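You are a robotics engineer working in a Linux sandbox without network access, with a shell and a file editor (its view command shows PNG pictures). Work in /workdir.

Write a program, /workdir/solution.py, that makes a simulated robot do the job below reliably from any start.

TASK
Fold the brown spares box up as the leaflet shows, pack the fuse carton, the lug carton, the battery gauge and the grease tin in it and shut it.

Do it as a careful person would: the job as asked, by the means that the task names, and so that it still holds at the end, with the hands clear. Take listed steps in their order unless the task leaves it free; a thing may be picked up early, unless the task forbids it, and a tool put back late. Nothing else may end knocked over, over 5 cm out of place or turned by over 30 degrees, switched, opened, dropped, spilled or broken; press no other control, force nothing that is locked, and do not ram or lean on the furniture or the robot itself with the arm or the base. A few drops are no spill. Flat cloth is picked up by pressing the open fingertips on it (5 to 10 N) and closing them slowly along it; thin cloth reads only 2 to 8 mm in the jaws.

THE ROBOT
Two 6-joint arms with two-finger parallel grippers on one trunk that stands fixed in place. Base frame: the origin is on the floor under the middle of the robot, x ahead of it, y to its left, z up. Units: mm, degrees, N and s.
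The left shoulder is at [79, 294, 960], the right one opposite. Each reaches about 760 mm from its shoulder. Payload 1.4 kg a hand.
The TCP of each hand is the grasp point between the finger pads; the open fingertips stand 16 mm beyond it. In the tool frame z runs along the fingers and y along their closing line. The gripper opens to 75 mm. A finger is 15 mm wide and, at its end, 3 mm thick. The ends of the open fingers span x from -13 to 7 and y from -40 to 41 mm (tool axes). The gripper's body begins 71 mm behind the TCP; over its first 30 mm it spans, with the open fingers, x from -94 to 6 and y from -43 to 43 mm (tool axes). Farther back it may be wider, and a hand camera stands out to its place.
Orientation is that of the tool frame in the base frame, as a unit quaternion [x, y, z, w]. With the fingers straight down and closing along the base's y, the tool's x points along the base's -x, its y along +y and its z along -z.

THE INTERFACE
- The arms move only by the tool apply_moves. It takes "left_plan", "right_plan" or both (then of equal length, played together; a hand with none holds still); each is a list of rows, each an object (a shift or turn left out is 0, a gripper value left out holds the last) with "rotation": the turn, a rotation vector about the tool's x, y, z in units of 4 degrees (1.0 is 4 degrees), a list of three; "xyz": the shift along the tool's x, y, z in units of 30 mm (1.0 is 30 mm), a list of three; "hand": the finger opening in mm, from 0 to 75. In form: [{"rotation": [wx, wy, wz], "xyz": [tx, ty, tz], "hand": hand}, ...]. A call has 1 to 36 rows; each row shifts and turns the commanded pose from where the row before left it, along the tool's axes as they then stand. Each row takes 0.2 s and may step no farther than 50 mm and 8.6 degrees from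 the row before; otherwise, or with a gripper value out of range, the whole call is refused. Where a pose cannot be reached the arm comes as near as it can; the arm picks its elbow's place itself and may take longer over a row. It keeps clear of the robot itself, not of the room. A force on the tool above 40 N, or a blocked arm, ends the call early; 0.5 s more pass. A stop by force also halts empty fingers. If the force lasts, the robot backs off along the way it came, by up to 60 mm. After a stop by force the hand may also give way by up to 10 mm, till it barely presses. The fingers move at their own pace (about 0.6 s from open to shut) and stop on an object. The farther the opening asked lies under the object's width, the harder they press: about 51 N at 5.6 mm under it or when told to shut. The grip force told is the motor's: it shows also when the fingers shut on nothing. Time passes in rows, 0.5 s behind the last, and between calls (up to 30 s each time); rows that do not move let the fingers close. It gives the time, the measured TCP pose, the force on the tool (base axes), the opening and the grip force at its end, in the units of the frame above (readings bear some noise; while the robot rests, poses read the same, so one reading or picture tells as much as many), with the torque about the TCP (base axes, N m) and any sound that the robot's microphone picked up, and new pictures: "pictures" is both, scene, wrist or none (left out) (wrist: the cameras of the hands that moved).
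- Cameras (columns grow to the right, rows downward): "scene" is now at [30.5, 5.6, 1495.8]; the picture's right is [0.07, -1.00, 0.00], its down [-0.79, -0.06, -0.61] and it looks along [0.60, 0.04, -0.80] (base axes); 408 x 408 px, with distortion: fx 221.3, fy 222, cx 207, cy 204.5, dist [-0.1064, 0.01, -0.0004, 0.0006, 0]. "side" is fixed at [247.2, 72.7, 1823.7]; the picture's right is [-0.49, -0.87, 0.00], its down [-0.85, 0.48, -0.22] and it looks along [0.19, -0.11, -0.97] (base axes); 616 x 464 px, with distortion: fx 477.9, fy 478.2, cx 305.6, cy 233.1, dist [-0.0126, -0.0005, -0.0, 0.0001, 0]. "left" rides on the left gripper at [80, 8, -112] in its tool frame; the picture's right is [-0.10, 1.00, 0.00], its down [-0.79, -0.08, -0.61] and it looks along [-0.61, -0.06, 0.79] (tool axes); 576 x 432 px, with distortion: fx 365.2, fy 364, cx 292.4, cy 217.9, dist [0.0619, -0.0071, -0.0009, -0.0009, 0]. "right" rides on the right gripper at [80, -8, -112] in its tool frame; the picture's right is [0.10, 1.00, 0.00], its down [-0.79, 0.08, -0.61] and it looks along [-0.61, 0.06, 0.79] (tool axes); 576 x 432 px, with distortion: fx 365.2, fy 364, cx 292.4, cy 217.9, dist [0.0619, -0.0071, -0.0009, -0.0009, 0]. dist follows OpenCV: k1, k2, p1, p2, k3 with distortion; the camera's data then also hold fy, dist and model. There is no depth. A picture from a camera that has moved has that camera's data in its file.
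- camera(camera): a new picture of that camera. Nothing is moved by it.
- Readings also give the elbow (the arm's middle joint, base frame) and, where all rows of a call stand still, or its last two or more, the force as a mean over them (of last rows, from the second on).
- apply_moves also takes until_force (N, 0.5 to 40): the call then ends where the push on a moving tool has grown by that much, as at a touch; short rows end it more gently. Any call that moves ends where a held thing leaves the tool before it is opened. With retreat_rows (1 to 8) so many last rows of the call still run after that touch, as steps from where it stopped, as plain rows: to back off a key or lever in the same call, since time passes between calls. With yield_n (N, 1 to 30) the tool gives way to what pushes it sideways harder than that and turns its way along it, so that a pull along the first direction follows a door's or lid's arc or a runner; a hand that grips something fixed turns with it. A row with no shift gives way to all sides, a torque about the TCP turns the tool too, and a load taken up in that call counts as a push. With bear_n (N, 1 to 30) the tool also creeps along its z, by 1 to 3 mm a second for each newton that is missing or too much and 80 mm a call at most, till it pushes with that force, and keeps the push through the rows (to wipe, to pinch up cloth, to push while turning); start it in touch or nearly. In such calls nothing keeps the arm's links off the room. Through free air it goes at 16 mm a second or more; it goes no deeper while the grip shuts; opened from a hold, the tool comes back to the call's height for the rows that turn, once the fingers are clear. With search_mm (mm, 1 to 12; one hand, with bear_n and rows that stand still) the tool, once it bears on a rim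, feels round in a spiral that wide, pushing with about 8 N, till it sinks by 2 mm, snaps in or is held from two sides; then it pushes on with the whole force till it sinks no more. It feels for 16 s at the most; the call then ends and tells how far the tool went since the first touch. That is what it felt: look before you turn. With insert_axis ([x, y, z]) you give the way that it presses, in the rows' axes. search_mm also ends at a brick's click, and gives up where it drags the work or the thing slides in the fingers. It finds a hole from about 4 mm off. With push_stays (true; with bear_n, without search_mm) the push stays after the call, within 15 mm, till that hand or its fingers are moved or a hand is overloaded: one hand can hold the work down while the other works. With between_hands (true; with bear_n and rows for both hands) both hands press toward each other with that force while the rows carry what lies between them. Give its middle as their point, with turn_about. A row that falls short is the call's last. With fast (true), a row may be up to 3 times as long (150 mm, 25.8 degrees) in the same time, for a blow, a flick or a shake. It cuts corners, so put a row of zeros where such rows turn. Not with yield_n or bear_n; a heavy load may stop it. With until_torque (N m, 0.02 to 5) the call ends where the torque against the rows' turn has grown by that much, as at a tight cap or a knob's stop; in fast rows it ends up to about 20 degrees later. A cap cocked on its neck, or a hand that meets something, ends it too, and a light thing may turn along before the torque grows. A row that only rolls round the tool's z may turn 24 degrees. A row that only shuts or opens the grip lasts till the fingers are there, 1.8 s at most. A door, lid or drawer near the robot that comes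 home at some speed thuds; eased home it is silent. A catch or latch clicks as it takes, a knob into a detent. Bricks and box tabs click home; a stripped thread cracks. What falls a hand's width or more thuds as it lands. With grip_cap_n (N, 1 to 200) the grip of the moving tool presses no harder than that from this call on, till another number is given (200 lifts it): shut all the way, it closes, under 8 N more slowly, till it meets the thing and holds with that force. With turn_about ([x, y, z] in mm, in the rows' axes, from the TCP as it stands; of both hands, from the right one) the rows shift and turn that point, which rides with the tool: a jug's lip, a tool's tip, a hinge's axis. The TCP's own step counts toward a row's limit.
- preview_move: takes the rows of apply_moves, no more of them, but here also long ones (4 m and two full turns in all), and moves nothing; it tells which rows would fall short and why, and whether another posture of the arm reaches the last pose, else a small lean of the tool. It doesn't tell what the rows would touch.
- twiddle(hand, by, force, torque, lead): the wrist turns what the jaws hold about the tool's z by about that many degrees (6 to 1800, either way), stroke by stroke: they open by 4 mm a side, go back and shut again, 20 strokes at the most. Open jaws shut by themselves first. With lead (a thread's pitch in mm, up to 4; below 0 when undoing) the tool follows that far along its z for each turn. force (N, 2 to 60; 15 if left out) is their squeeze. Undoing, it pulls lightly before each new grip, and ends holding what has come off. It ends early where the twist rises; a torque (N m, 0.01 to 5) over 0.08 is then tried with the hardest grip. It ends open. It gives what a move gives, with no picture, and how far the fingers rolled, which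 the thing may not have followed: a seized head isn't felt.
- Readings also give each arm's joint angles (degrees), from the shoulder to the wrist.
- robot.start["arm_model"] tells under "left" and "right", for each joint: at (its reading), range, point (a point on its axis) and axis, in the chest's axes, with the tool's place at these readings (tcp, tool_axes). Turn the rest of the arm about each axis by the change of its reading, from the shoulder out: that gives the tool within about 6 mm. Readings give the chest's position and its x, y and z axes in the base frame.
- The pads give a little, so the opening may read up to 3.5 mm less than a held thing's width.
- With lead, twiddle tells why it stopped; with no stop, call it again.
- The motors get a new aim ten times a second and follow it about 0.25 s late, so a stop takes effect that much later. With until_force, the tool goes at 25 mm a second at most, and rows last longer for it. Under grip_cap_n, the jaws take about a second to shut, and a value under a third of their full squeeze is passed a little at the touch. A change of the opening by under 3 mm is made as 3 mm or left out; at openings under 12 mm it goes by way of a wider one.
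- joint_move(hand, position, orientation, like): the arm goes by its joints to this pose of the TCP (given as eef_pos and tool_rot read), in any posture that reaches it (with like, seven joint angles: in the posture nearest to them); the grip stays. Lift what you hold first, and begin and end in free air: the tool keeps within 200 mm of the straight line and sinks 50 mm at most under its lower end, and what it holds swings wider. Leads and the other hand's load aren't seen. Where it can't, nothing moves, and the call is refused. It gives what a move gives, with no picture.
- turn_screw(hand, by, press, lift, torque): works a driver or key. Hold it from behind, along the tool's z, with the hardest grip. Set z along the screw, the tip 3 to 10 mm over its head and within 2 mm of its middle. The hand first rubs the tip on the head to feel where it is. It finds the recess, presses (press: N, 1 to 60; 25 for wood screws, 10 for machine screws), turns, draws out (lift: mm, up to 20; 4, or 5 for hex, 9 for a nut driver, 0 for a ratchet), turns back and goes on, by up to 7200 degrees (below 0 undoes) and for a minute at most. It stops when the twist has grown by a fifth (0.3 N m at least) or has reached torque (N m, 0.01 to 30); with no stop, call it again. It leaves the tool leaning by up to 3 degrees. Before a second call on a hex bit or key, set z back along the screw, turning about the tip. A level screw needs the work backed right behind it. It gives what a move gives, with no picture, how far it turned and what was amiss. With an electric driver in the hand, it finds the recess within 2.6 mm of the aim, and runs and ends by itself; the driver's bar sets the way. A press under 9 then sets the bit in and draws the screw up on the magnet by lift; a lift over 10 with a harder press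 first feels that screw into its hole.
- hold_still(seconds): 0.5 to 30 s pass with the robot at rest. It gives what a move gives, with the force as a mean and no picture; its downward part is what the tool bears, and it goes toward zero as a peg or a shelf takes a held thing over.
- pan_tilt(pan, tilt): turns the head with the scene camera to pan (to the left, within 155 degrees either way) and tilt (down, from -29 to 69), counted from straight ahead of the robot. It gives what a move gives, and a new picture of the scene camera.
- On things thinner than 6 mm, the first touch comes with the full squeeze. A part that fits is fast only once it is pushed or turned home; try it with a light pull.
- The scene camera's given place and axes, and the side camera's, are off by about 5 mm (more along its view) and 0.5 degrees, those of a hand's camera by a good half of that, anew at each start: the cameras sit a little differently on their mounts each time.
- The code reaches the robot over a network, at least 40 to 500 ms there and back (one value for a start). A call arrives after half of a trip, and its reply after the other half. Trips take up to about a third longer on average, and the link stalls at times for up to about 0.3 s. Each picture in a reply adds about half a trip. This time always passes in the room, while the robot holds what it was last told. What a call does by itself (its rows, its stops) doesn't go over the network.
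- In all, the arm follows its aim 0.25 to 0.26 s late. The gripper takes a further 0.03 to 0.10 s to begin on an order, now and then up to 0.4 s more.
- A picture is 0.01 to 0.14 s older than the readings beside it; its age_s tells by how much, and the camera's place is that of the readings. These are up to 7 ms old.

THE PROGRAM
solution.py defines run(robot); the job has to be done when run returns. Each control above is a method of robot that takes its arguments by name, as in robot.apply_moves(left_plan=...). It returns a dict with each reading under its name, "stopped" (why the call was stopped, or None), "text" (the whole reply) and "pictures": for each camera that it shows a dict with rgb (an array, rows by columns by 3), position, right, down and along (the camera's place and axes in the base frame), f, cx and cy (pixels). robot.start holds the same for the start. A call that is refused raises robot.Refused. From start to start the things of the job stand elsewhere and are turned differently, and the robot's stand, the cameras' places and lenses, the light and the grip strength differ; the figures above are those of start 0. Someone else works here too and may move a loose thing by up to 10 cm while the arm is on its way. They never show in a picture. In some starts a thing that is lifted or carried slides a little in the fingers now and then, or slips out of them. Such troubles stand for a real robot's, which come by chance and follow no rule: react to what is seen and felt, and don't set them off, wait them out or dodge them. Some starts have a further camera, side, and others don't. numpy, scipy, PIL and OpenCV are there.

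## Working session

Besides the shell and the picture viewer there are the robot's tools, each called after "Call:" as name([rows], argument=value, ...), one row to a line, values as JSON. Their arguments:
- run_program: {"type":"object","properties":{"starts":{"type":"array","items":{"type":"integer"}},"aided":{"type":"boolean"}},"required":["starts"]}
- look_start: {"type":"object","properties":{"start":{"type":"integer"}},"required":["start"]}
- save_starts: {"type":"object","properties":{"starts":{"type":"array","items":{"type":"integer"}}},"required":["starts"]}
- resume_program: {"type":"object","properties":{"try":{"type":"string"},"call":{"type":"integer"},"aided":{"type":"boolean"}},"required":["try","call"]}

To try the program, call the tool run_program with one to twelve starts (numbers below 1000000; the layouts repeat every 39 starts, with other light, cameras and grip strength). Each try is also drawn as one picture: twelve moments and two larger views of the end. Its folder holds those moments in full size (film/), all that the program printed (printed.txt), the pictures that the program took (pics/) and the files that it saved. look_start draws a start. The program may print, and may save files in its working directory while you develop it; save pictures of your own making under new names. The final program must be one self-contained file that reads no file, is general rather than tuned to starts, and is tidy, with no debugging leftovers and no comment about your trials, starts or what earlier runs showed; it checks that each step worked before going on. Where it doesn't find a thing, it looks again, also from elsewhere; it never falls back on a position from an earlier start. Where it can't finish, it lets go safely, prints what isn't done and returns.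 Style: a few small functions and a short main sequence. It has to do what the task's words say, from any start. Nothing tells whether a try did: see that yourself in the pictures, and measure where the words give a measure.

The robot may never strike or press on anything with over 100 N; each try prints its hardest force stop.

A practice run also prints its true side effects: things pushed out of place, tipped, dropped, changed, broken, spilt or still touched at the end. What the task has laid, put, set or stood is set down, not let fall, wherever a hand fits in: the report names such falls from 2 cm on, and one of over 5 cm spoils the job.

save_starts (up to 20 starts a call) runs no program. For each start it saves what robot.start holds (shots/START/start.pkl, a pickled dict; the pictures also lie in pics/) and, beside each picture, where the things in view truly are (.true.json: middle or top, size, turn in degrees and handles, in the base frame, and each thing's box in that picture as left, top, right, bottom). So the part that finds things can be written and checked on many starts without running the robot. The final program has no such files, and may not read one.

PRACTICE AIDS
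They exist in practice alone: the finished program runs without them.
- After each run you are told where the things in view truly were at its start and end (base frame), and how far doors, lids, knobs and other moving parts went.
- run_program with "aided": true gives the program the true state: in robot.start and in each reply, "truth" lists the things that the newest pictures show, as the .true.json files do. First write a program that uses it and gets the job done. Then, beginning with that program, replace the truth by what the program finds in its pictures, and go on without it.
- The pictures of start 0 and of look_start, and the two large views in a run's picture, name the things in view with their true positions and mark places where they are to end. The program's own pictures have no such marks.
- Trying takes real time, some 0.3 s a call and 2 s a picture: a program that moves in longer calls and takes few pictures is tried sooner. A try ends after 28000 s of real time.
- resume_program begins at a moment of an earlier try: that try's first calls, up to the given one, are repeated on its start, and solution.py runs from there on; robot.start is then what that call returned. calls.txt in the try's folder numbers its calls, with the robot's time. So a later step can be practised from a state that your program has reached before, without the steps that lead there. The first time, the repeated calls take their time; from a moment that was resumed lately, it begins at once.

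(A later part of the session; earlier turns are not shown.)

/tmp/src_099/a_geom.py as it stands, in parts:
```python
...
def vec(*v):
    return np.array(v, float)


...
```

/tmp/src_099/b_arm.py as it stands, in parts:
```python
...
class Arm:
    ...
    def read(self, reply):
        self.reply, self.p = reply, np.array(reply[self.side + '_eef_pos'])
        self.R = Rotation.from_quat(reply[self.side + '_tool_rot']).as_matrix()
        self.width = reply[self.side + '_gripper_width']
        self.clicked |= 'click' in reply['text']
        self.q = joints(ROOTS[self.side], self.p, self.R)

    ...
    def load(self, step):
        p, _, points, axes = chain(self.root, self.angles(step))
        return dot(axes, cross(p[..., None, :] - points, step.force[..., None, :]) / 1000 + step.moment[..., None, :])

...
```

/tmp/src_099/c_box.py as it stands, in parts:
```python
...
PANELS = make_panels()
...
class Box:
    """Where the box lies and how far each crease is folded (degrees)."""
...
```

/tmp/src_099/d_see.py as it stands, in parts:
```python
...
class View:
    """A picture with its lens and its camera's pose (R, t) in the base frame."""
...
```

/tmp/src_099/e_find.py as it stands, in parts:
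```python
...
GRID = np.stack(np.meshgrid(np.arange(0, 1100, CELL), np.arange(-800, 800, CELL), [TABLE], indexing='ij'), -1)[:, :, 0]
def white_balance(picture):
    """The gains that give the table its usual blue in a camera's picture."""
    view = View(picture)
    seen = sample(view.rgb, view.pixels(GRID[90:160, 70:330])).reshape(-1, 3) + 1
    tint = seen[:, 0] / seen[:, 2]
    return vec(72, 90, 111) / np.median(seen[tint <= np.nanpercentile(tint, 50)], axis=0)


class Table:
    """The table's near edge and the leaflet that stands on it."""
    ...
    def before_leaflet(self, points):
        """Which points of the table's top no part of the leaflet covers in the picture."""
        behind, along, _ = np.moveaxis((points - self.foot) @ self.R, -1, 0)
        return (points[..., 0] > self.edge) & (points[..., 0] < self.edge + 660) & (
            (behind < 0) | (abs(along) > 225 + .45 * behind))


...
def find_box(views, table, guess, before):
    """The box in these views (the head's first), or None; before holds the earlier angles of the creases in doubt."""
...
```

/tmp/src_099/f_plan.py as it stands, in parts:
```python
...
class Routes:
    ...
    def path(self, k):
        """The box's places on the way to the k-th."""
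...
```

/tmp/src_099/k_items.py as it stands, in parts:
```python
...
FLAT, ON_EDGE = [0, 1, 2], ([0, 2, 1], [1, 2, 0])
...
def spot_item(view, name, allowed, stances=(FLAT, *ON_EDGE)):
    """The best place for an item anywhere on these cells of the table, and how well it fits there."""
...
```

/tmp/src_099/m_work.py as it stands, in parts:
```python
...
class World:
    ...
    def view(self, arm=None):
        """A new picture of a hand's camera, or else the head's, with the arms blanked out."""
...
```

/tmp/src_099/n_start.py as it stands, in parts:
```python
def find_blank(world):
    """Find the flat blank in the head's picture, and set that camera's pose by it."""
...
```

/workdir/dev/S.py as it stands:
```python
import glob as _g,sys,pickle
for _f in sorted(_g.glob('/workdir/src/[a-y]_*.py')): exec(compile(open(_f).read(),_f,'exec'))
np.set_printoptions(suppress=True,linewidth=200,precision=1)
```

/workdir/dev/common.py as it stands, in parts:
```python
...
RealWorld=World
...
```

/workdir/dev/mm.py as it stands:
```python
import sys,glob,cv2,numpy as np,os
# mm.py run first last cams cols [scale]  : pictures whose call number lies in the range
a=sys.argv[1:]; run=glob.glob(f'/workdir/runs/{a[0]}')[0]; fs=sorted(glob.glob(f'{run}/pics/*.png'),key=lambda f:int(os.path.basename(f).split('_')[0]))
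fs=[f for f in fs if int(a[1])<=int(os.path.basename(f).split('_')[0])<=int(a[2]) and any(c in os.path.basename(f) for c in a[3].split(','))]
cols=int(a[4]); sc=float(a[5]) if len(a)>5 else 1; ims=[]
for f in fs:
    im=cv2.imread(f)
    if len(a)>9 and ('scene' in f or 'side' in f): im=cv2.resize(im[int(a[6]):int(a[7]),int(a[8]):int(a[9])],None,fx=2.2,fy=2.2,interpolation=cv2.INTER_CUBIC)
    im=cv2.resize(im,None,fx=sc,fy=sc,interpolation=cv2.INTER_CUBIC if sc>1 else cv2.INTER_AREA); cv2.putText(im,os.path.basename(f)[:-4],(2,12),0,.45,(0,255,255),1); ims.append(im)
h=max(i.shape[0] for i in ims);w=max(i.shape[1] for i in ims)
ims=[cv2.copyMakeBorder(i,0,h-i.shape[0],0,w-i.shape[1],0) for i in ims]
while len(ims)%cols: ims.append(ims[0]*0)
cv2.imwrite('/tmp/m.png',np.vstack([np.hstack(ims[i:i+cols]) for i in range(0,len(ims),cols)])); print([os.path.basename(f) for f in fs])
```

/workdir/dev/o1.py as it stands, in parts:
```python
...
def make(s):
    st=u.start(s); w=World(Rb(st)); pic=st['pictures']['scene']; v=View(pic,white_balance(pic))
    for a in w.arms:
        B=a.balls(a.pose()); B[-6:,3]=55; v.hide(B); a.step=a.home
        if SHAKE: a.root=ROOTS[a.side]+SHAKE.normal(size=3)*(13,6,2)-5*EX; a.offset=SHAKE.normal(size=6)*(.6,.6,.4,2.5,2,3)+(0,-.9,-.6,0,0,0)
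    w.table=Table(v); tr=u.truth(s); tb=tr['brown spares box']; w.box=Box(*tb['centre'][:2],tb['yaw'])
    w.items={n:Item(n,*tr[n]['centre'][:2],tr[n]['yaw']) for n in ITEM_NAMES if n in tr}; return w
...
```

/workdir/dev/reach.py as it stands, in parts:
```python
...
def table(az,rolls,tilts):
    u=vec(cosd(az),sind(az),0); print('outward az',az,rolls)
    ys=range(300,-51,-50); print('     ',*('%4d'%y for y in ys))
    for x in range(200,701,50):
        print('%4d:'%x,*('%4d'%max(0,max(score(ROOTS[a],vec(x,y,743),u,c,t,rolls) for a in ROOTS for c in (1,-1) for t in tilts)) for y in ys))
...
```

View /tmp/m.png

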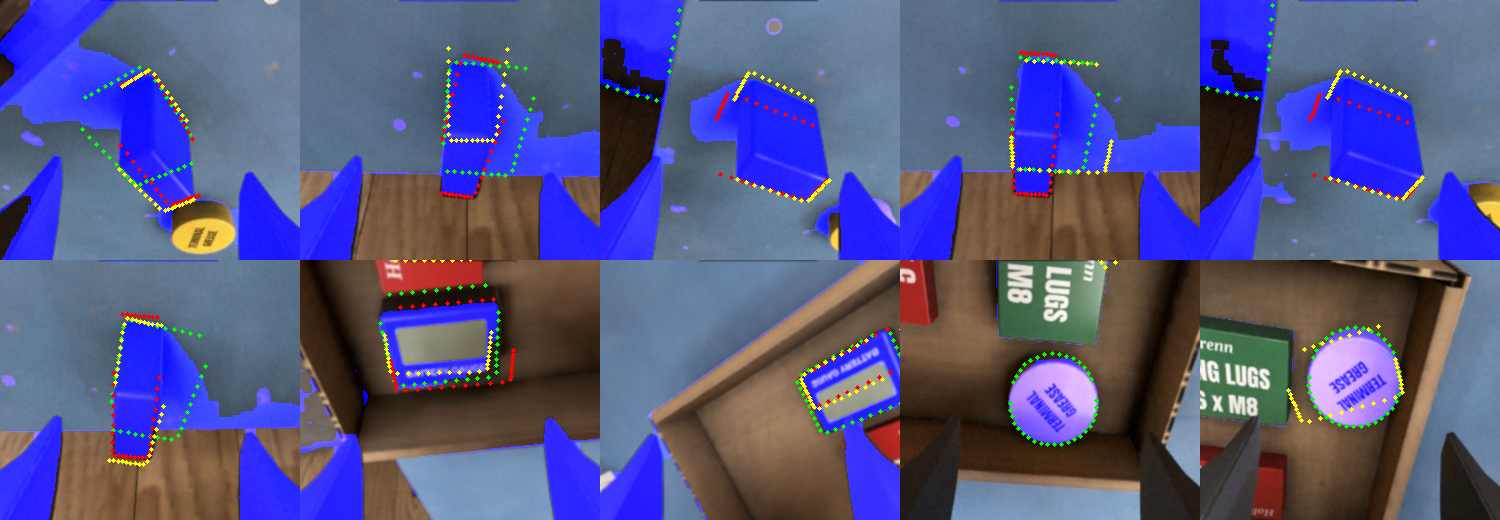

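```bash
cd /workdir; python3 dev/mm.py 099_start115 826 897 left 8 .4 | cut -c1-300; cd dev; cat > e4.py <<'E'
exec(open('o1.py').read().split("if __name__")[0])
import json,glob,os
D='/workdir/runs/099_start115/pics/'
def picture(n):
    j=json.load(open(D+'%03d_scene.json'%n)); j['rgb']=cv2.imread(D+'%03d_scene.png'%n)[...,::-1].copy(); return j
ns=sorted(int(os.path.basename(f).split('_')[0]) for f in glob.glob(D+'*scene.png'))
w=make(37); w.auto=False
for a in w.arms: a.pose=lambda a=a:a.home
cur=[ns[1]]
shoot=lambda r,c:picture(cur[0])
w.view=lambda arm=None:RealWorld.view(w); w.views=lambda:[w.view()]
w.gains=white_balance(picture(cur[0])); w.table=Table(View(picture(cur[0]),w.gains)); find_blank(w); w.items={}
print(np.round(w.box.place),w.table.edge)
A={n:90 for n in PANELS if n!='base'}; A.update(top=80,inner=99,back=40,lid=7,flap=45)
w.box=Box(395,20,-179,A)
for n in [n for n in ns if n>800]:
    cur[0]=n; v=w.view(); w.box=find_box([v],w.table,w.box,{}) or w.box; b=w.box
    print(n,np.round(b.place),*['%s %s %.2f'%(k[:3],((vec(i.x,i.y,0)-b.t)@b.R)[:2].round(),f) for k in ('fuse carton','lug carton','grease tin') for i,f in [spot_item(v,k,w.table.before_leaflet(GRID),[FLAT])]])
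E
OMP_NUM_THREADS=1 python3 e4.py
```

```text
['828_left.png', '834_left.png', '837_left.png', '843_left.png', '846_left.png', '852_left.png', '855_left.png', '861_left.png', '864_left.png', '871_left.png', '874_left.png', '880_left.png', '897_left.png']
[368.  81. 149.] 222.0
801 [ 393.    7. -183.] fus [-47.  28.] 0.93 lug [33. 27.] 1.00 gre [-45. 424.] 0.99
824 [ 392.    5. -183.] fus [-48.  26.] 0.93 lug [33. 24.] 1.00 gre [ 39. -48.] 0.94
833 [ 392.    5. -183.] fus [-48.  26.] 0.93 lug [33. 23.] 1.00 gre [ 40. -49.] 0.94
842 [ 392.    5. -183.] fus [-47.  26.] 0.93 lug [32. 22.] 1.00 gre [ 40. -48.] 0.94
851 [ 392.    5. -183.] fus [-47.  26.] 0.93 lug [33. 22.] 1.00 gre [ 40. -49.] 0.93
860 [ 392.    5. -183.] fus [-47.  26.] 0.93 lug [32. 22.] 1.00 gre [ 40. -48.] 0.93
870 [ 392.    5. -183.] fus [-48.  26.] 0.93 lug [33. 23.] 1.00 gre [ 40. -49.] 0.93
879 [ 392.    5. -183.] fus [-48.  26.] 0.93 lug [32. 22.] 1.00 gre [ 40. -48.] 0.93
896 [ 370. -119. -183.] fus [-51.  27.] 0.94 lug [30. 24.] 1.00 gre [ 37. -43.] 0.93
```

View /tmp/m.png

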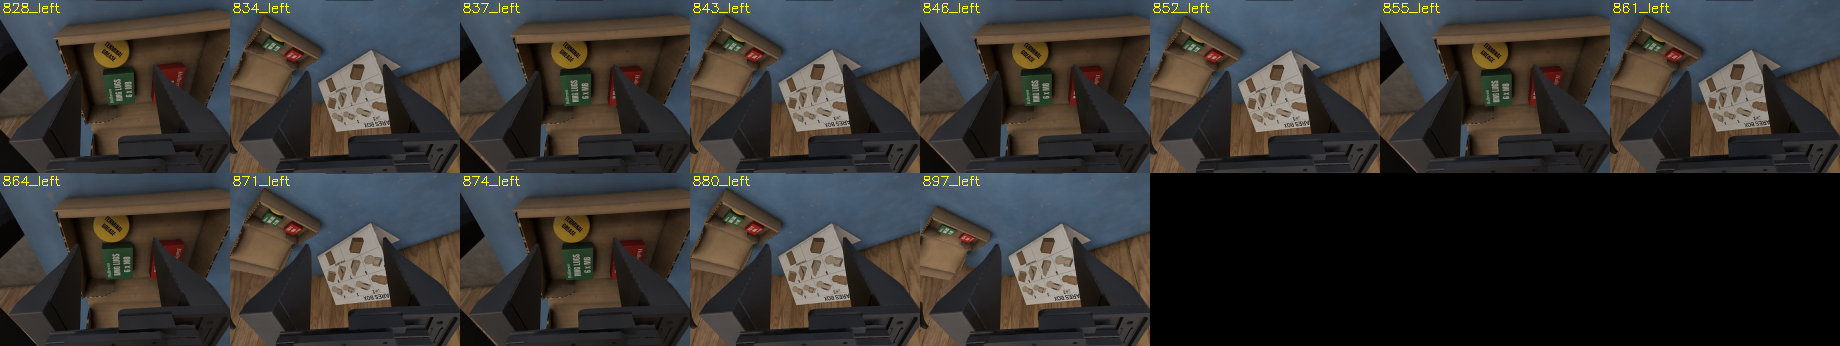

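```bash
cd /workdir && cat src/l_pack.py
```

```text
def other_items(world, item):
    return np.array([other.balls() for other in world.items.values() if other.name != item.name])


def grasp_rooms(world, item, ways):
    """The room that each arm has to take or set down an item in each of these ways."""
    steps = stack([stack([item.grasp(way, 24), item.grasp(way, 24, 75), item.hover(way)]) for way in ways])
    others, hands = other_items(world, item), hand_balls(*steps.parts[:3])
    fixed = 3 * np.minimum(world.box.gap(hands, world.box.flat()), gap(hands, others) + 2)
    return np.array([np.minimum(fixed, arm_room(world, arm, steps, items=others)).min(-1) for arm in world.arms])


def room_beside(world, item, shifts):
    """The room that an item has after each of these shifts."""
    ends = with_radii(vec(item.x, item.y, TABLE + 20) + shifts, 40)[:, None]
    return least(world.box.gap(ends), gap(ends, other_items(world, item)) + 50, ends[:, 0, 0] - world.table.edge, 110)


def lay_flat(world, arm, item):
    """Tip an item that stands on its edge to the side where there is more room."""
    ways = list(itertools.product((0, 180), Pack.TILTS))
    step = item.grasp(ways[grasp_rooms(world, item, ways)[world.arms.index(arm)].argmax()], 75, item.size[2] - 18)
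    pushes = np.outer((55, -55), step.R[:, 1])
    push = pushes[room_beside(world, item, pushes).argmax()]
    travel(world, arm, step.but(50 * EZ))
    arm.go(step, step.but(push), step.but(push + 50 * EZ), pace=6)
    world.items[item.name] = Item(item.name, *(item.place + .6 * push + 90 * (item.stance[0] > 0) * EZ))


def pick(world, arm, name, ways):
    """Take an item in the best of these ways, and lift it."""
    for _ in range(4):
        item = world.items[name]
        rooms = grasp_rooms(world, item, ways)[world.arms.index(arm)]
        if rooms.max() < 0:
            break
        way = ways[rooms.argmax()]
        travel(world, arm, item.hover(way))
        seen = world.look_at(arm, item)
        if seen.stance != FLAT:
            lay_flat(world, arm, seen)
        elif norm((seen.place - item.place) * (1, 1, .5)) < 20:
            arm.go(seen.grasp(way, 24, 25), pace=15)
            arm.go(seen.grasp(way, 24), pace=5)
            arm.grip = 22
            arm.wait(7)
            arm.go(seen.grasp(way, 0, 75), pace=10)
            check_grip(arm, item, way)
            arm.taken = world.items.pop(name), way
            return
    raise Trouble('the %s could not be picked up' % name)


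def check_grip(arm, item, way):
    if abs(arm.width + 1 - item.width(way[0])) > 5:
        raise Trouble('the %s is not in the fingers' % item.name)


def lowers(arm, item, way, up):
    """Whether a held item comes down freely to this height over a place."""
    arm.go(item.grasp(way, 0, up), pace=6)
    check_grip(arm, item, way)
    print(' v%.0f' % (arm.pose().p[2] - arm.step.p[2]), end='')  #DEV
    return arm.pose().p[2] < arm.step.p[2] + 8


def set_down(arm, item, way):
    """Lower a held item till it stands, and let go."""
    arm.go(item.grasp(way, 0, 4), pace=8)
    lowers(arm, item, way, -3)
    arm.grip, arm.taken = 0, None
    arm.go(item.grasp(way, 10), pace=3)
    arm.wait(2)
    arm.go(item.grasp(way, 10, 30), item.grasp(way, 10, 75), pace=12)


def put_down(world, arm, item, way):
    check_grip(arm, item, way)
    travel(world, arm, item.grasp(way, 0, 75), 25)
    set_down(arm, item, way)


class Pack(Task):
    """Lower an item into the box where there is most room, and slide it back to its place."""
    touches, TILTS = ['base'], (0, 15, -15, 30, -30)

    def __init__(self, world, name, after):
        self.world, self.name, self.after = world, name, after
        self.item = self.berth(Box(0, 0, 0))
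        self.ways = [(.2 * abs(tilt), (turn - self.item.yaw, tilt)) for turn in (90, 270) for tilt in self.TILTS]

    def __str__(self):
        return 'packing the ' + self.name

    def done(self, box):
        return self.name in self.world.packed

    def berth(self, box, short=0):
        x, y, yaw = ITEMS[self.name][1]
        return Item(self.name, *box.at(x, y - short)[:2], box.yaw + yaw, TABLE + 2 * HALF)

    def path(self, box, way):
        return [self.berth(box, short).grasp(way, 10, up) for short, up in ((8, 75), (8, 30), (0, 0))]

    def picks(self, way):
        return [(turn, way[1]) for turn in self.item.turns(self.item.width(way[0]))]

    def limits(self, world, places):
        box, body = world.box.moved(0, 0, 0), [name for name in PANELS if 'back' not in lineage(name)]
        by_lid = [box.gap(hand_balls(*self.path(box, way)[-1].parts[:3]), body) - 8 for _, way in self.ways]
        picking = [grasp_rooms(world, world.items[self.name], self.picks(way)).max(1) for _, way in self.ways]
        return np.minimum(np.transpose(picking), 2 * np.array(by_lid))

    def awkward(self, item, need=AMPLE):
        return grasp_rooms(self.world, item, self.picks(self.ways[0][1])).max() < need

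    def holds_already(self, item):
        """Whether the item lies in the box: at its place, or where no hand can get at it."""
        box = self.world.box
        place = ((vec(item.x, item.y, 0) - box.t) @ box.R)[:2]
        near = (abs(place - self.item.place[:2] - (0, 3)) < 12).all()
        return (abs(place) < (85, 62)).all() and (near or self.awkward(item, ENOUGH))

    def enter(self, arm, box, way):
        """Find a way down between the front wall and what is packed; gives the item's place at the bottom."""
        short = 22 if self.item.y > 0 else 8
        for _ in range(4):
            place = self.berth(box, short)
            arm.go(place.grasp(way, 0, 60), pace=12)
            if not lowers(arm, place, way, 30):
                short -= 7
            elif not lowers(arm, place, way, 4):
                short += 7
            else:
                return self.berth(box, short - 8 if self.item.y < 0 else 0)
            arm.go(place.grasp(way, 0, 60), pace=12)
        raise Trouble('the %s does not go into the box' % self.name)

    def do(self, world, arm, way, _):
        pick(world, arm, self.name, self.picks(way))
        travel(world, arm, self.path(world.box, way)[0], 25)
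        place = self.enter(arm, world.look(arm), way)
        set_down(arm, place, way)
        arm.go(place.grasp(way, 40, 75))
        seen, fit = place.fitted(HandView(arm), 20, 20)
        print(' packed', ((seen.place - place.place) @ world.box.R).round(), '%.2f' % fit, end='')  #DEV
        if fit > .42 and self.holds_already(seen):
            world.packed.add(self.name)
        elif fit > .42:
            world.items[self.name] = seen


def set_aside(world, arm, ways, there, way):
    pick(world, arm, there.name, ways)
    put_down(world, arm, there, way)
    world.items[there.name] = there
    park(world, arm)


def drawing_near(world, item):
    """A move that draws an item toward an arm and away from the box, or None."""
    top, root = vec(item.x, item.y, TABLE + item.size[2]), ROOTS['left' if item.y > world.box.y else 'right']
    shifts = 80 * turned(np.arange(0, 360, 20)[:, None] * EZ)[..., 0]
    shift = shifts[np.argmax(room_beside(world, item, shifts) - norm(top + shifts - root).clip(480))]
    grip = best_tow(world, world.arms, top[None], shift, other_items(world, item))
    return grip and partial(tow, world, grip)


def clearing(world, item, path):
    """A move that takes an item within easy reach and out of the way of the box on this path, or None."""
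    ways = [(turn, tilt) for turn in item.turns() for tilt in (0, 15, -15, 30, -30, 45, -45)]
    rooms = grasp_rooms(world, item, ways)
    if rooms.max() < ENOUGH:
        return drawing_near(world, item)
    i, k = np.unravel_index((rooms - [.3 * abs(tilt) for _, tilt in ways] + 99 * (rooms >= ENOUGH)).argmax(), rooms.shape)
    arm, ways = world.arms[i], [(turn, ways[k][1]) for turn in item.turns(item.width(ways[k][0]))]
    spots = GRID[::8, ::8][world.free[::8, ::8]]
    clear = world.box.moved(0, 0, 0).gap(unplaced(path, with_radii(spots, 46)[None])[:, :, None]).min(0)
    clear = np.minimum(clear, gap(with_radii(spots, 0)[:, None], other_items(world, item)))
    merit = np.minimum(clear, 150) + .3 * abs(spots[:, 1]) - abs(norm((spots - arm.root)[:, :2]) - 380)
    for need, spot in itertools.product((AMPLE, ENOUGH), [spots[k] for k in np.argsort(-merit) if clear[k] > 55][:15]):
        for yaw in range(0, 180, 30):
            there = Item(item.name, *spot[:2], yaw)
            room = grasp_rooms(world, there, ways)[i]
            if room.max() > need and (need < AMPLE or not Pack(world, item.name, []).awkward(there)):
                return partial(set_aside, world, arm, ways, there, ways[room.argmax()])


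def all_tasks(world):
    lifts = [Pinch(('side', s), 48, 35, 24) for s in (1, -1)]
    sides = [Wall(lift.name, 82, [lift], .8, 2) for lift in lifts]
    ears = [Ear((name, s), goal, sides) for name, goal in (('front ear', 78), ('back ear', 81)) for s in (1, -1)]
    top = TopPinch(ears[:2], ears[2:])
    front = Roll([top])
    starts = [Pinch(name, 39.2, 33, 15, [front]) for name in (('wing', 1), ('wing', -1), 'flap')]
    wings = [Wall(start.name, 82, [start], 1, 20) for start in starts[:2]]
    lift = Lift(starts + wings, ears[2:])
    back = Raise([lift] + ears[2:])
    packs = [Pack(world, name, [back]) for name in list(ITEMS)[:2]]
    packs += [Pack(world, name, [behind]) for name, behind in zip(list(ITEMS)[2:], packs)]
    return lifts + sides + ears + [top, front] + starts + wings + [lift, back] + packs + [Shut(packs)]
```

```bash
cd /workdir && cat src/m_work.py src/k_items.py
```

```text
# ---------------------------------------------------------------- the job

class World:
    """The robot, and what it knows of the things before it."""

    def __init__(self, robot):
        self.robot, self.arms = robot, [Arm(robot, side) for side in ROOTS]
        for arm in self.arms:
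            arm.pair = self.arms
        self.gains = self.head = self.table = self.box = self.free = None
        self.items, self.packed, self.missed = {}, set(), []
        self.heading, self.before, self.asides, self.rng = [], {}, 0, np.random.default_rng(0)

    def other(self, arm):
        return self.arms[arm is self.arms[0]]

    def view(self, arm=None):
        """A new picture of a hand's camera, or else the head's, with the arms blanked out."""
        view = HandView(arm) if arm else View(shoot(self.robot, 'scene'), self.gains)
        view.table_edge = self.table.edge
        if self.head and not arm:
            view.R, view.t = self.head
        for other in self.arms:
            if other is not arm:
                view.hide(other.balls(other.pose()))
        return view

    def views(self):
        return [self.view()] + [self.view(arm) for arm in self.arms]

    def search(self, name):
        """An item that is not in plain view, looked for with the hands held over the box."""
        views, allowed = [], self.table.before_leaflet(GRID)
        for arm in self.arms:
            for step in viewpoints(self, arm, 3):
                travel(self, arm, step)
                views.append(self.view(arm))
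            views.append(self.view())
            park(self, arm)
        for place in self.missed:
            allowed &= norm(GRID[..., :2] - place) > 50
        item, fit = max((spot_item(view, name, allowed) for view in views), key=lambda option: option[1])
        if fit < .45:
            raise Trouble('the %s is nowhere to be seen' % name)
        return Item(name, *item.place)

    def survey(self):
        """Find the box, its folds and the items anew, with the arms parked."""
        views = self.views()
        box = find_box(views, self.table, self.box, self.before) or find_box(self.views(), self.table, self.box, self.before)
        if not box:
            raise Trouble('the box cannot be made out')
        self.box, self.before = box, {}
        for name in [name for name in ITEMS if name not in self.packed]:
            last = self.items.get(name)
            self.items[name] = find_item(views, self.table, name, last) or last or self.search(name)
            if Pack(self, name, []).holds_already(self.items[name]):
                self.packed.add(self.items.pop(name).name)
        self.free = free_cells(views[0], self.table, self.item_balls())

    def look(self, arm):
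        """The box's place as a hand close to it sees it."""
        raised = {name: 2 for name, angle in self.box.angles.items() if abs(angle) > 3}
        seen = fit_box([self.view(arm)], self.box, (2.5, .6), (1, .2), raised, (24, 16, 10, 6, 4, 3))
        if agrees(seen):
            self.box = self.box.moved(*seen.place)
        elif not agrees(fit_box([self.view()], self.box, (1, .3), (1, .1), reaches=(2, 2))):
            raise Trouble('the box is not where it was')
        return self.box

    def look_at(self, arm, item):
        """Where a loose item lies, as the hand over it sees it; an arm at full stretch may misjudge its own height."""
        view = HandView(arm)
        seen, fit = item.fitted(view, 24, 45)
        if fit < .7:
            options = [Item(item.name, *item.place, TABLE + dz).fitted(view, 24, 45) for dz in (-4, 4, -8, 8, -12, 12)]
            options += [Item(item.name, *item.place, TABLE, stance).fitted(view, 42) for stance in ON_EDGE]
            options += [(seen, fit), spot_item(view, item.name, norm(GRID[..., :2] - item.place[:2]) < 150)]
            seen, fit = max(options, key=lambda option: option[1] - .015 * abs(option[0].floor - TABLE))
        print(' look_at', (seen.place - item.place).round(), seen.floor, '%.2f' % fit, *seen.stance * (seen.stance != FLAT), end='')  #DEV
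        if fit < .55:
            self.missed.append(self.items.pop(item.name).place[:2])
            raise Trouble('the %s is not where it was' % item.name)
        place = seen.x, seen.y, item.yaw + wrap(2 * (seen.yaw - item.yaw)) / 2 * (not seen.round)
        self.items[item.name] = Item(item.name, *place)
        return Item(item.name, *place, seen.floor, seen.stance)

    def item_balls(self):
        return np.array([(item.x, item.y, TABLE - 8, 46) for item in self.items.values()]).reshape(-1, 4)


def go_home(world):
    """From the start's posture, straight to where the arms are parked."""
    paths = {arm: np.linspace(arm.angles(arm.step), arm.angles(arm.home), 9)[1:] for arm in world.arms}
    play({arm: [Step(*chain(arm.root, q)[:2], 75) for q in path] for arm, path in paths.items()}, 32)


def let_go(world):
    """Put back what is carried, open the hands, lift them clear and park them."""
    for arm in world.arms:
        if arm.taken:
            with suppress(Trouble):
                put_down(world, arm, *arm.taken)
            arm.taken = None
        if norm(arm.step.p - arm.home.p) > 10:
            arm.grip, opening = 0, min(75, arm.width + 16 * (arm.width > 1))
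            for distance, pace in ((0, 12), (25, 12), (25, 30)):
                with suppress(Trouble):
                    arm.go(arm.step.back(distance).but(.4 * distance * EZ, opening), pace=pace)
    with suppress(Trouble):
        park(world, *world.arms)
    park(world, *world.arms[::-1])


def perform(world, task, i, k, hold):
    """One try at a task. A way that is blocked is not taken again here, and every fifth try the arms change over."""
    arm, holder, place = world.arms[i], world.arms[1 - i], vec(*world.box.place)
    world.heading, task.tried = [], task.tried + ((i, k),)
    if len(task.tried) % 5 == 0:
        task.barred = ((i, slice(None), place, np.inf),)
    world.before = {name: world.box.angles[name] for name in task.result}
    try:
        if hold:
            press_down(world, holder, hold)
        task.do(world, arm, task.ways[k][1], hold)
    except Blocked:
        task.barred += ((i, k, place, 40),)
        raise
    world.box = world.box.bent(task.result)
    park(world, arm)
    if holder.step.force.any():
        lift_off(holder)
    park(world, holder)


def moves(world, tasks):
    """What could be done next, best first: a task that is due, or moving a thing so that one can be done."""
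    due, start = [task for task in tasks if task.ready()], vec(*world.box.place)
    for task in due:
        plan = best_plan(world, world.box, task, ENOUGH)
        yield plan and partial(perform, world, task, *plan)
    for task in due:
        if isinstance(task, Pack) and task.awkward(world.items[task.name]):
            yield clearing(world, world.items[task.name], start[None])
    routes, shoves = Routes(world), []
    kept = [1] if world.heading and 25 < routes.far[1] < np.inf else []
    for k in itertools.chain(kept, itertools.islice(good_places(world, tasks, routes), 14)):
        path = routes.path(k)
        move, part = sliding(world, path) or (None, None)
        if move:
            rooms = lying_room(world, part)[2]
            blocking = list(itertools.compress(world.items.values(), (rooms[1:] < 0).any(0) | (rooms[-1] < 40)))
            world.heading = [path[-1]] if blocking or len(part) < len(path) else []
            yield clearing(world, blocking[0], np.vstack([path[::-2], part])) if blocking and world.asides < 6 else move
            shoves.append(move)
    world.heading = []
    yield from shoves


def unfinished(world, tasks):
    """The tasks that are neither seen to be done nor overtaken by a later one that is."""
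    for task in reversed(tasks):
        task.finished = task.done(world.box) or any(later.finished for later in tasks if task in later.after)
    return [task for task in tasks if not task.finished]


def advance(world, tasks):
    """Look, and do the next thing that is due; gives whether there was one."""
    world.survey()
    pending = unfinished(world, tasks)
    if not pending or any(len(task.tried) >= task.tries for task in pending):
        return False
    move = next(filter(None, moves(world, pending)), None)
    if not move:
        for task in pending:
            task.barred = ()
        raise Trouble('the arms cannot reach for ' + str(pending[0]))
    note(world, move)  #DEV
    world.asides = world.asides + 1 if move.func is set_aside else 0
    move()
    return True


def work(world, tasks):
    """Go on till nothing is left to do; what goes wrong is looked at and tried anew."""
    troubles = 0
    for _ in range(120):
        try:
            let_go(world)
            if not advance(world, tasks):
                return
        except Trouble as trouble:
            troubles += 1
            if troubles > 12:
                raise
            print('Trying again:', trouble)
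# ---------------------------------------------------------------- the items
# name: length, width and height; its place in the box (x, y, yaw)

ITEMS = {'fuse carton': ((70, 45, 18), (-38, 33, 90)), 'lug carton': ((65, 48, 20), (38, 35, 90)),
         'battery gauge': ((58, 42, 20), (-35, -29, 0)), 'grease tin': ((50, 50, 19), (37, -27, 90))}
FLAT, ON_EDGE = [0, 1, 2], ([0, 2, 1], [1, 2, 0])


def likeness(view, name, pixel):
    """From -3 to 3: how much each pixel has an item's colour; lettering is filled in."""
    red, green, blue = np.moveaxis(view.rgb / (view.rgb.sum(2, keepdims=True) + 30), 2, 0)
    lime = 2 * green - red - blue - .045
    dark = np.log((62 + 33 * (1.5 - abs(red - blue) / .04).clip(0, 1)) / (view.rgb.max(2) + 4))
    like = {'fuse carton': (red - green - .17) / .11, 'grease tin': least(lime / .04, (red - green - .015) / .025),
            'lug carton': least(lime / .05, (green - red + .01) / .03),
            'battery gauge': least(dark / .35, (.05 - lime) / .03, (.11 - red + blue) / .04)}[name]
    like, letters = (like + 0 * view.brown).clip(-3, 3).astype(np.float32), np.ones((int(3 / pixel) + 5 | 1,) * 2)
    return np.maximum(like, cv2.morphologyEx(np.nan_to_num(like, nan=-3), cv2.MORPH_CLOSE, letters))


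class Item:
    """A thing to pack, and where it lies."""

    def __init__(self, name, x, y, yaw, floor=TABLE, stance=FLAT):
        self.name, self.floor, self.stance, self.size = name, floor, stance, vec(*ITEMS[name][0])[stance]
        self.x, self.y, self.yaw = self.place = vec(x, y, yaw)
        self.round = self.size[0] == self.size[1]

    def rim(self):
        """Points round the item's outline, and the way out at each."""
        if self.round:
            out = turned(np.arange(0, 360, 10)[:, None] * EZ)[..., 0]
            return out * self.size[0] / 2, out
        out = np.repeat([EX, EY, -EX, -EY], 9, axis=0)
        return (out + cross(EZ, out) * np.tile(np.linspace(-.85, .85, 9), 4)[:, None]) * self.size / 2, out

    def balls(self):
        rim, out = self.rim()
        return with_radii(placed(self.place[None], rim - 9 * out)[0] + (self.floor + 11) * EZ, 11)

    def fitted(self, view, reach, turn=90):
        """The item where its outline best fits a picture, within a reach of this place, and how well (0 to 1)."""
        pixel, turn = norm(view.t - (self.x, self.y, self.floor)) / view.f[0], 0 if self.round else turn
        like, (rim, out), best = likeness(view, self.name, pixel), self.rim(), self.place
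        for part in (1, .3, .1, .03):
            steps = np.linspace(-part, part, 13 if part == 1 else 7)
            tried = best + np.array(list(itertools.product(reach * steps, reach * steps, np.unique(turn * steps))))
            P, n = placed(tried, rim) + self.floor * EZ, placed(tried, out, True)
            P[..., 2] += self.size[2] * (dot(view.t - P, n) < 0)
            d = max(pixel, reach * part / 6, 1)
            inner, near_in, near_out, outer = (sample(like, view.pixels(P + k * d * n)) for k in (-1.3, -.5, .5, 1.3))
            fit = least(inner + .7, (inner - outer) / 1.3, .8).clip(-.3) + .2 * (near_in - near_out).clip(-1, 1)
            score = np.nan_to_num(fit, nan=.3).mean(1)
            best = tried[score.argmax()]
        return Item(self.name, *best, self.floor, self.stance), score.max() - .1 * (self.stance != FLAT)

    def width(self, turn):
        return self.size[int(turn % 180 == 0)]

    def turns(self, width=None):
        """The hand's turns against the item at which the jaws can take it, or take it across this width."""
        return [turn for turn in range(0, 360, 30 if self.round else 90)
                if self.width(turn) < 66 and width in (None, self.width(turn))]

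    def grasp(self, way, spare=0, up=0):
        """The hand about the item: turned against it, tilted about the closing line, and wider by spare."""
        turn, tilt = way
        R = turned((self.yaw + turn) * EZ) @ turned(tilt * EY) @ DOWN
        contact = vec(self.x, self.y, self.floor + 11.5 + 4 * abs(sind(tilt)) + up)
        return Step(contact - R @ vec(-1, 0, 9), R, min(75, self.width(turn) + spare))

    def hover(self, way):
        return self.grasp(way, 40, 20).back(55)


def spot_item(view, name, allowed, stances=(FLAT, *ON_EDGE)):
    """The best place for an item anywhere on these cells of the table, and how well it fits there."""
    like = likeness(view, name, (view.t[2] - TABLE) / view.f[0])
    like = np.nan_to_num(sample(like, view.pixels(GRID + 14 * EZ)) + .3).clip(0, 1)
    like = cv2.morphologyEx(like, cv2.MORPH_CLOSE, np.ones((7, 7)))
    score, found = (2 * cv2.blur(like, (11, 11)) - 1.5 * cv2.blur(like, (27, 27))) * allowed, []
    for _ in range(5):
        i, j = np.unravel_index(score.argmax(), score.shape)
        found += [Item(name, *GRID[i, j, :2], 0, TABLE, stance).fitted(view, 18) for stance in stances]
        score[max(i - 12, 0):i + 13, max(j - 12, 0):j + 13] = 0
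    return max(found, key=lambda option: option[1])


def find_item(views, table, name, last):
    """An item where it was last seen, or else anywhere in these views; None if it is not seen."""
    options = itertools.chain((last.fitted(view, 12, 30) for view in views[:1] if last),
                              (spot_item(view, name, table.before_leaflet(GRID), [FLAT]) for view in views))
    return next((item for item, fit in options if fit > .66), None)
```

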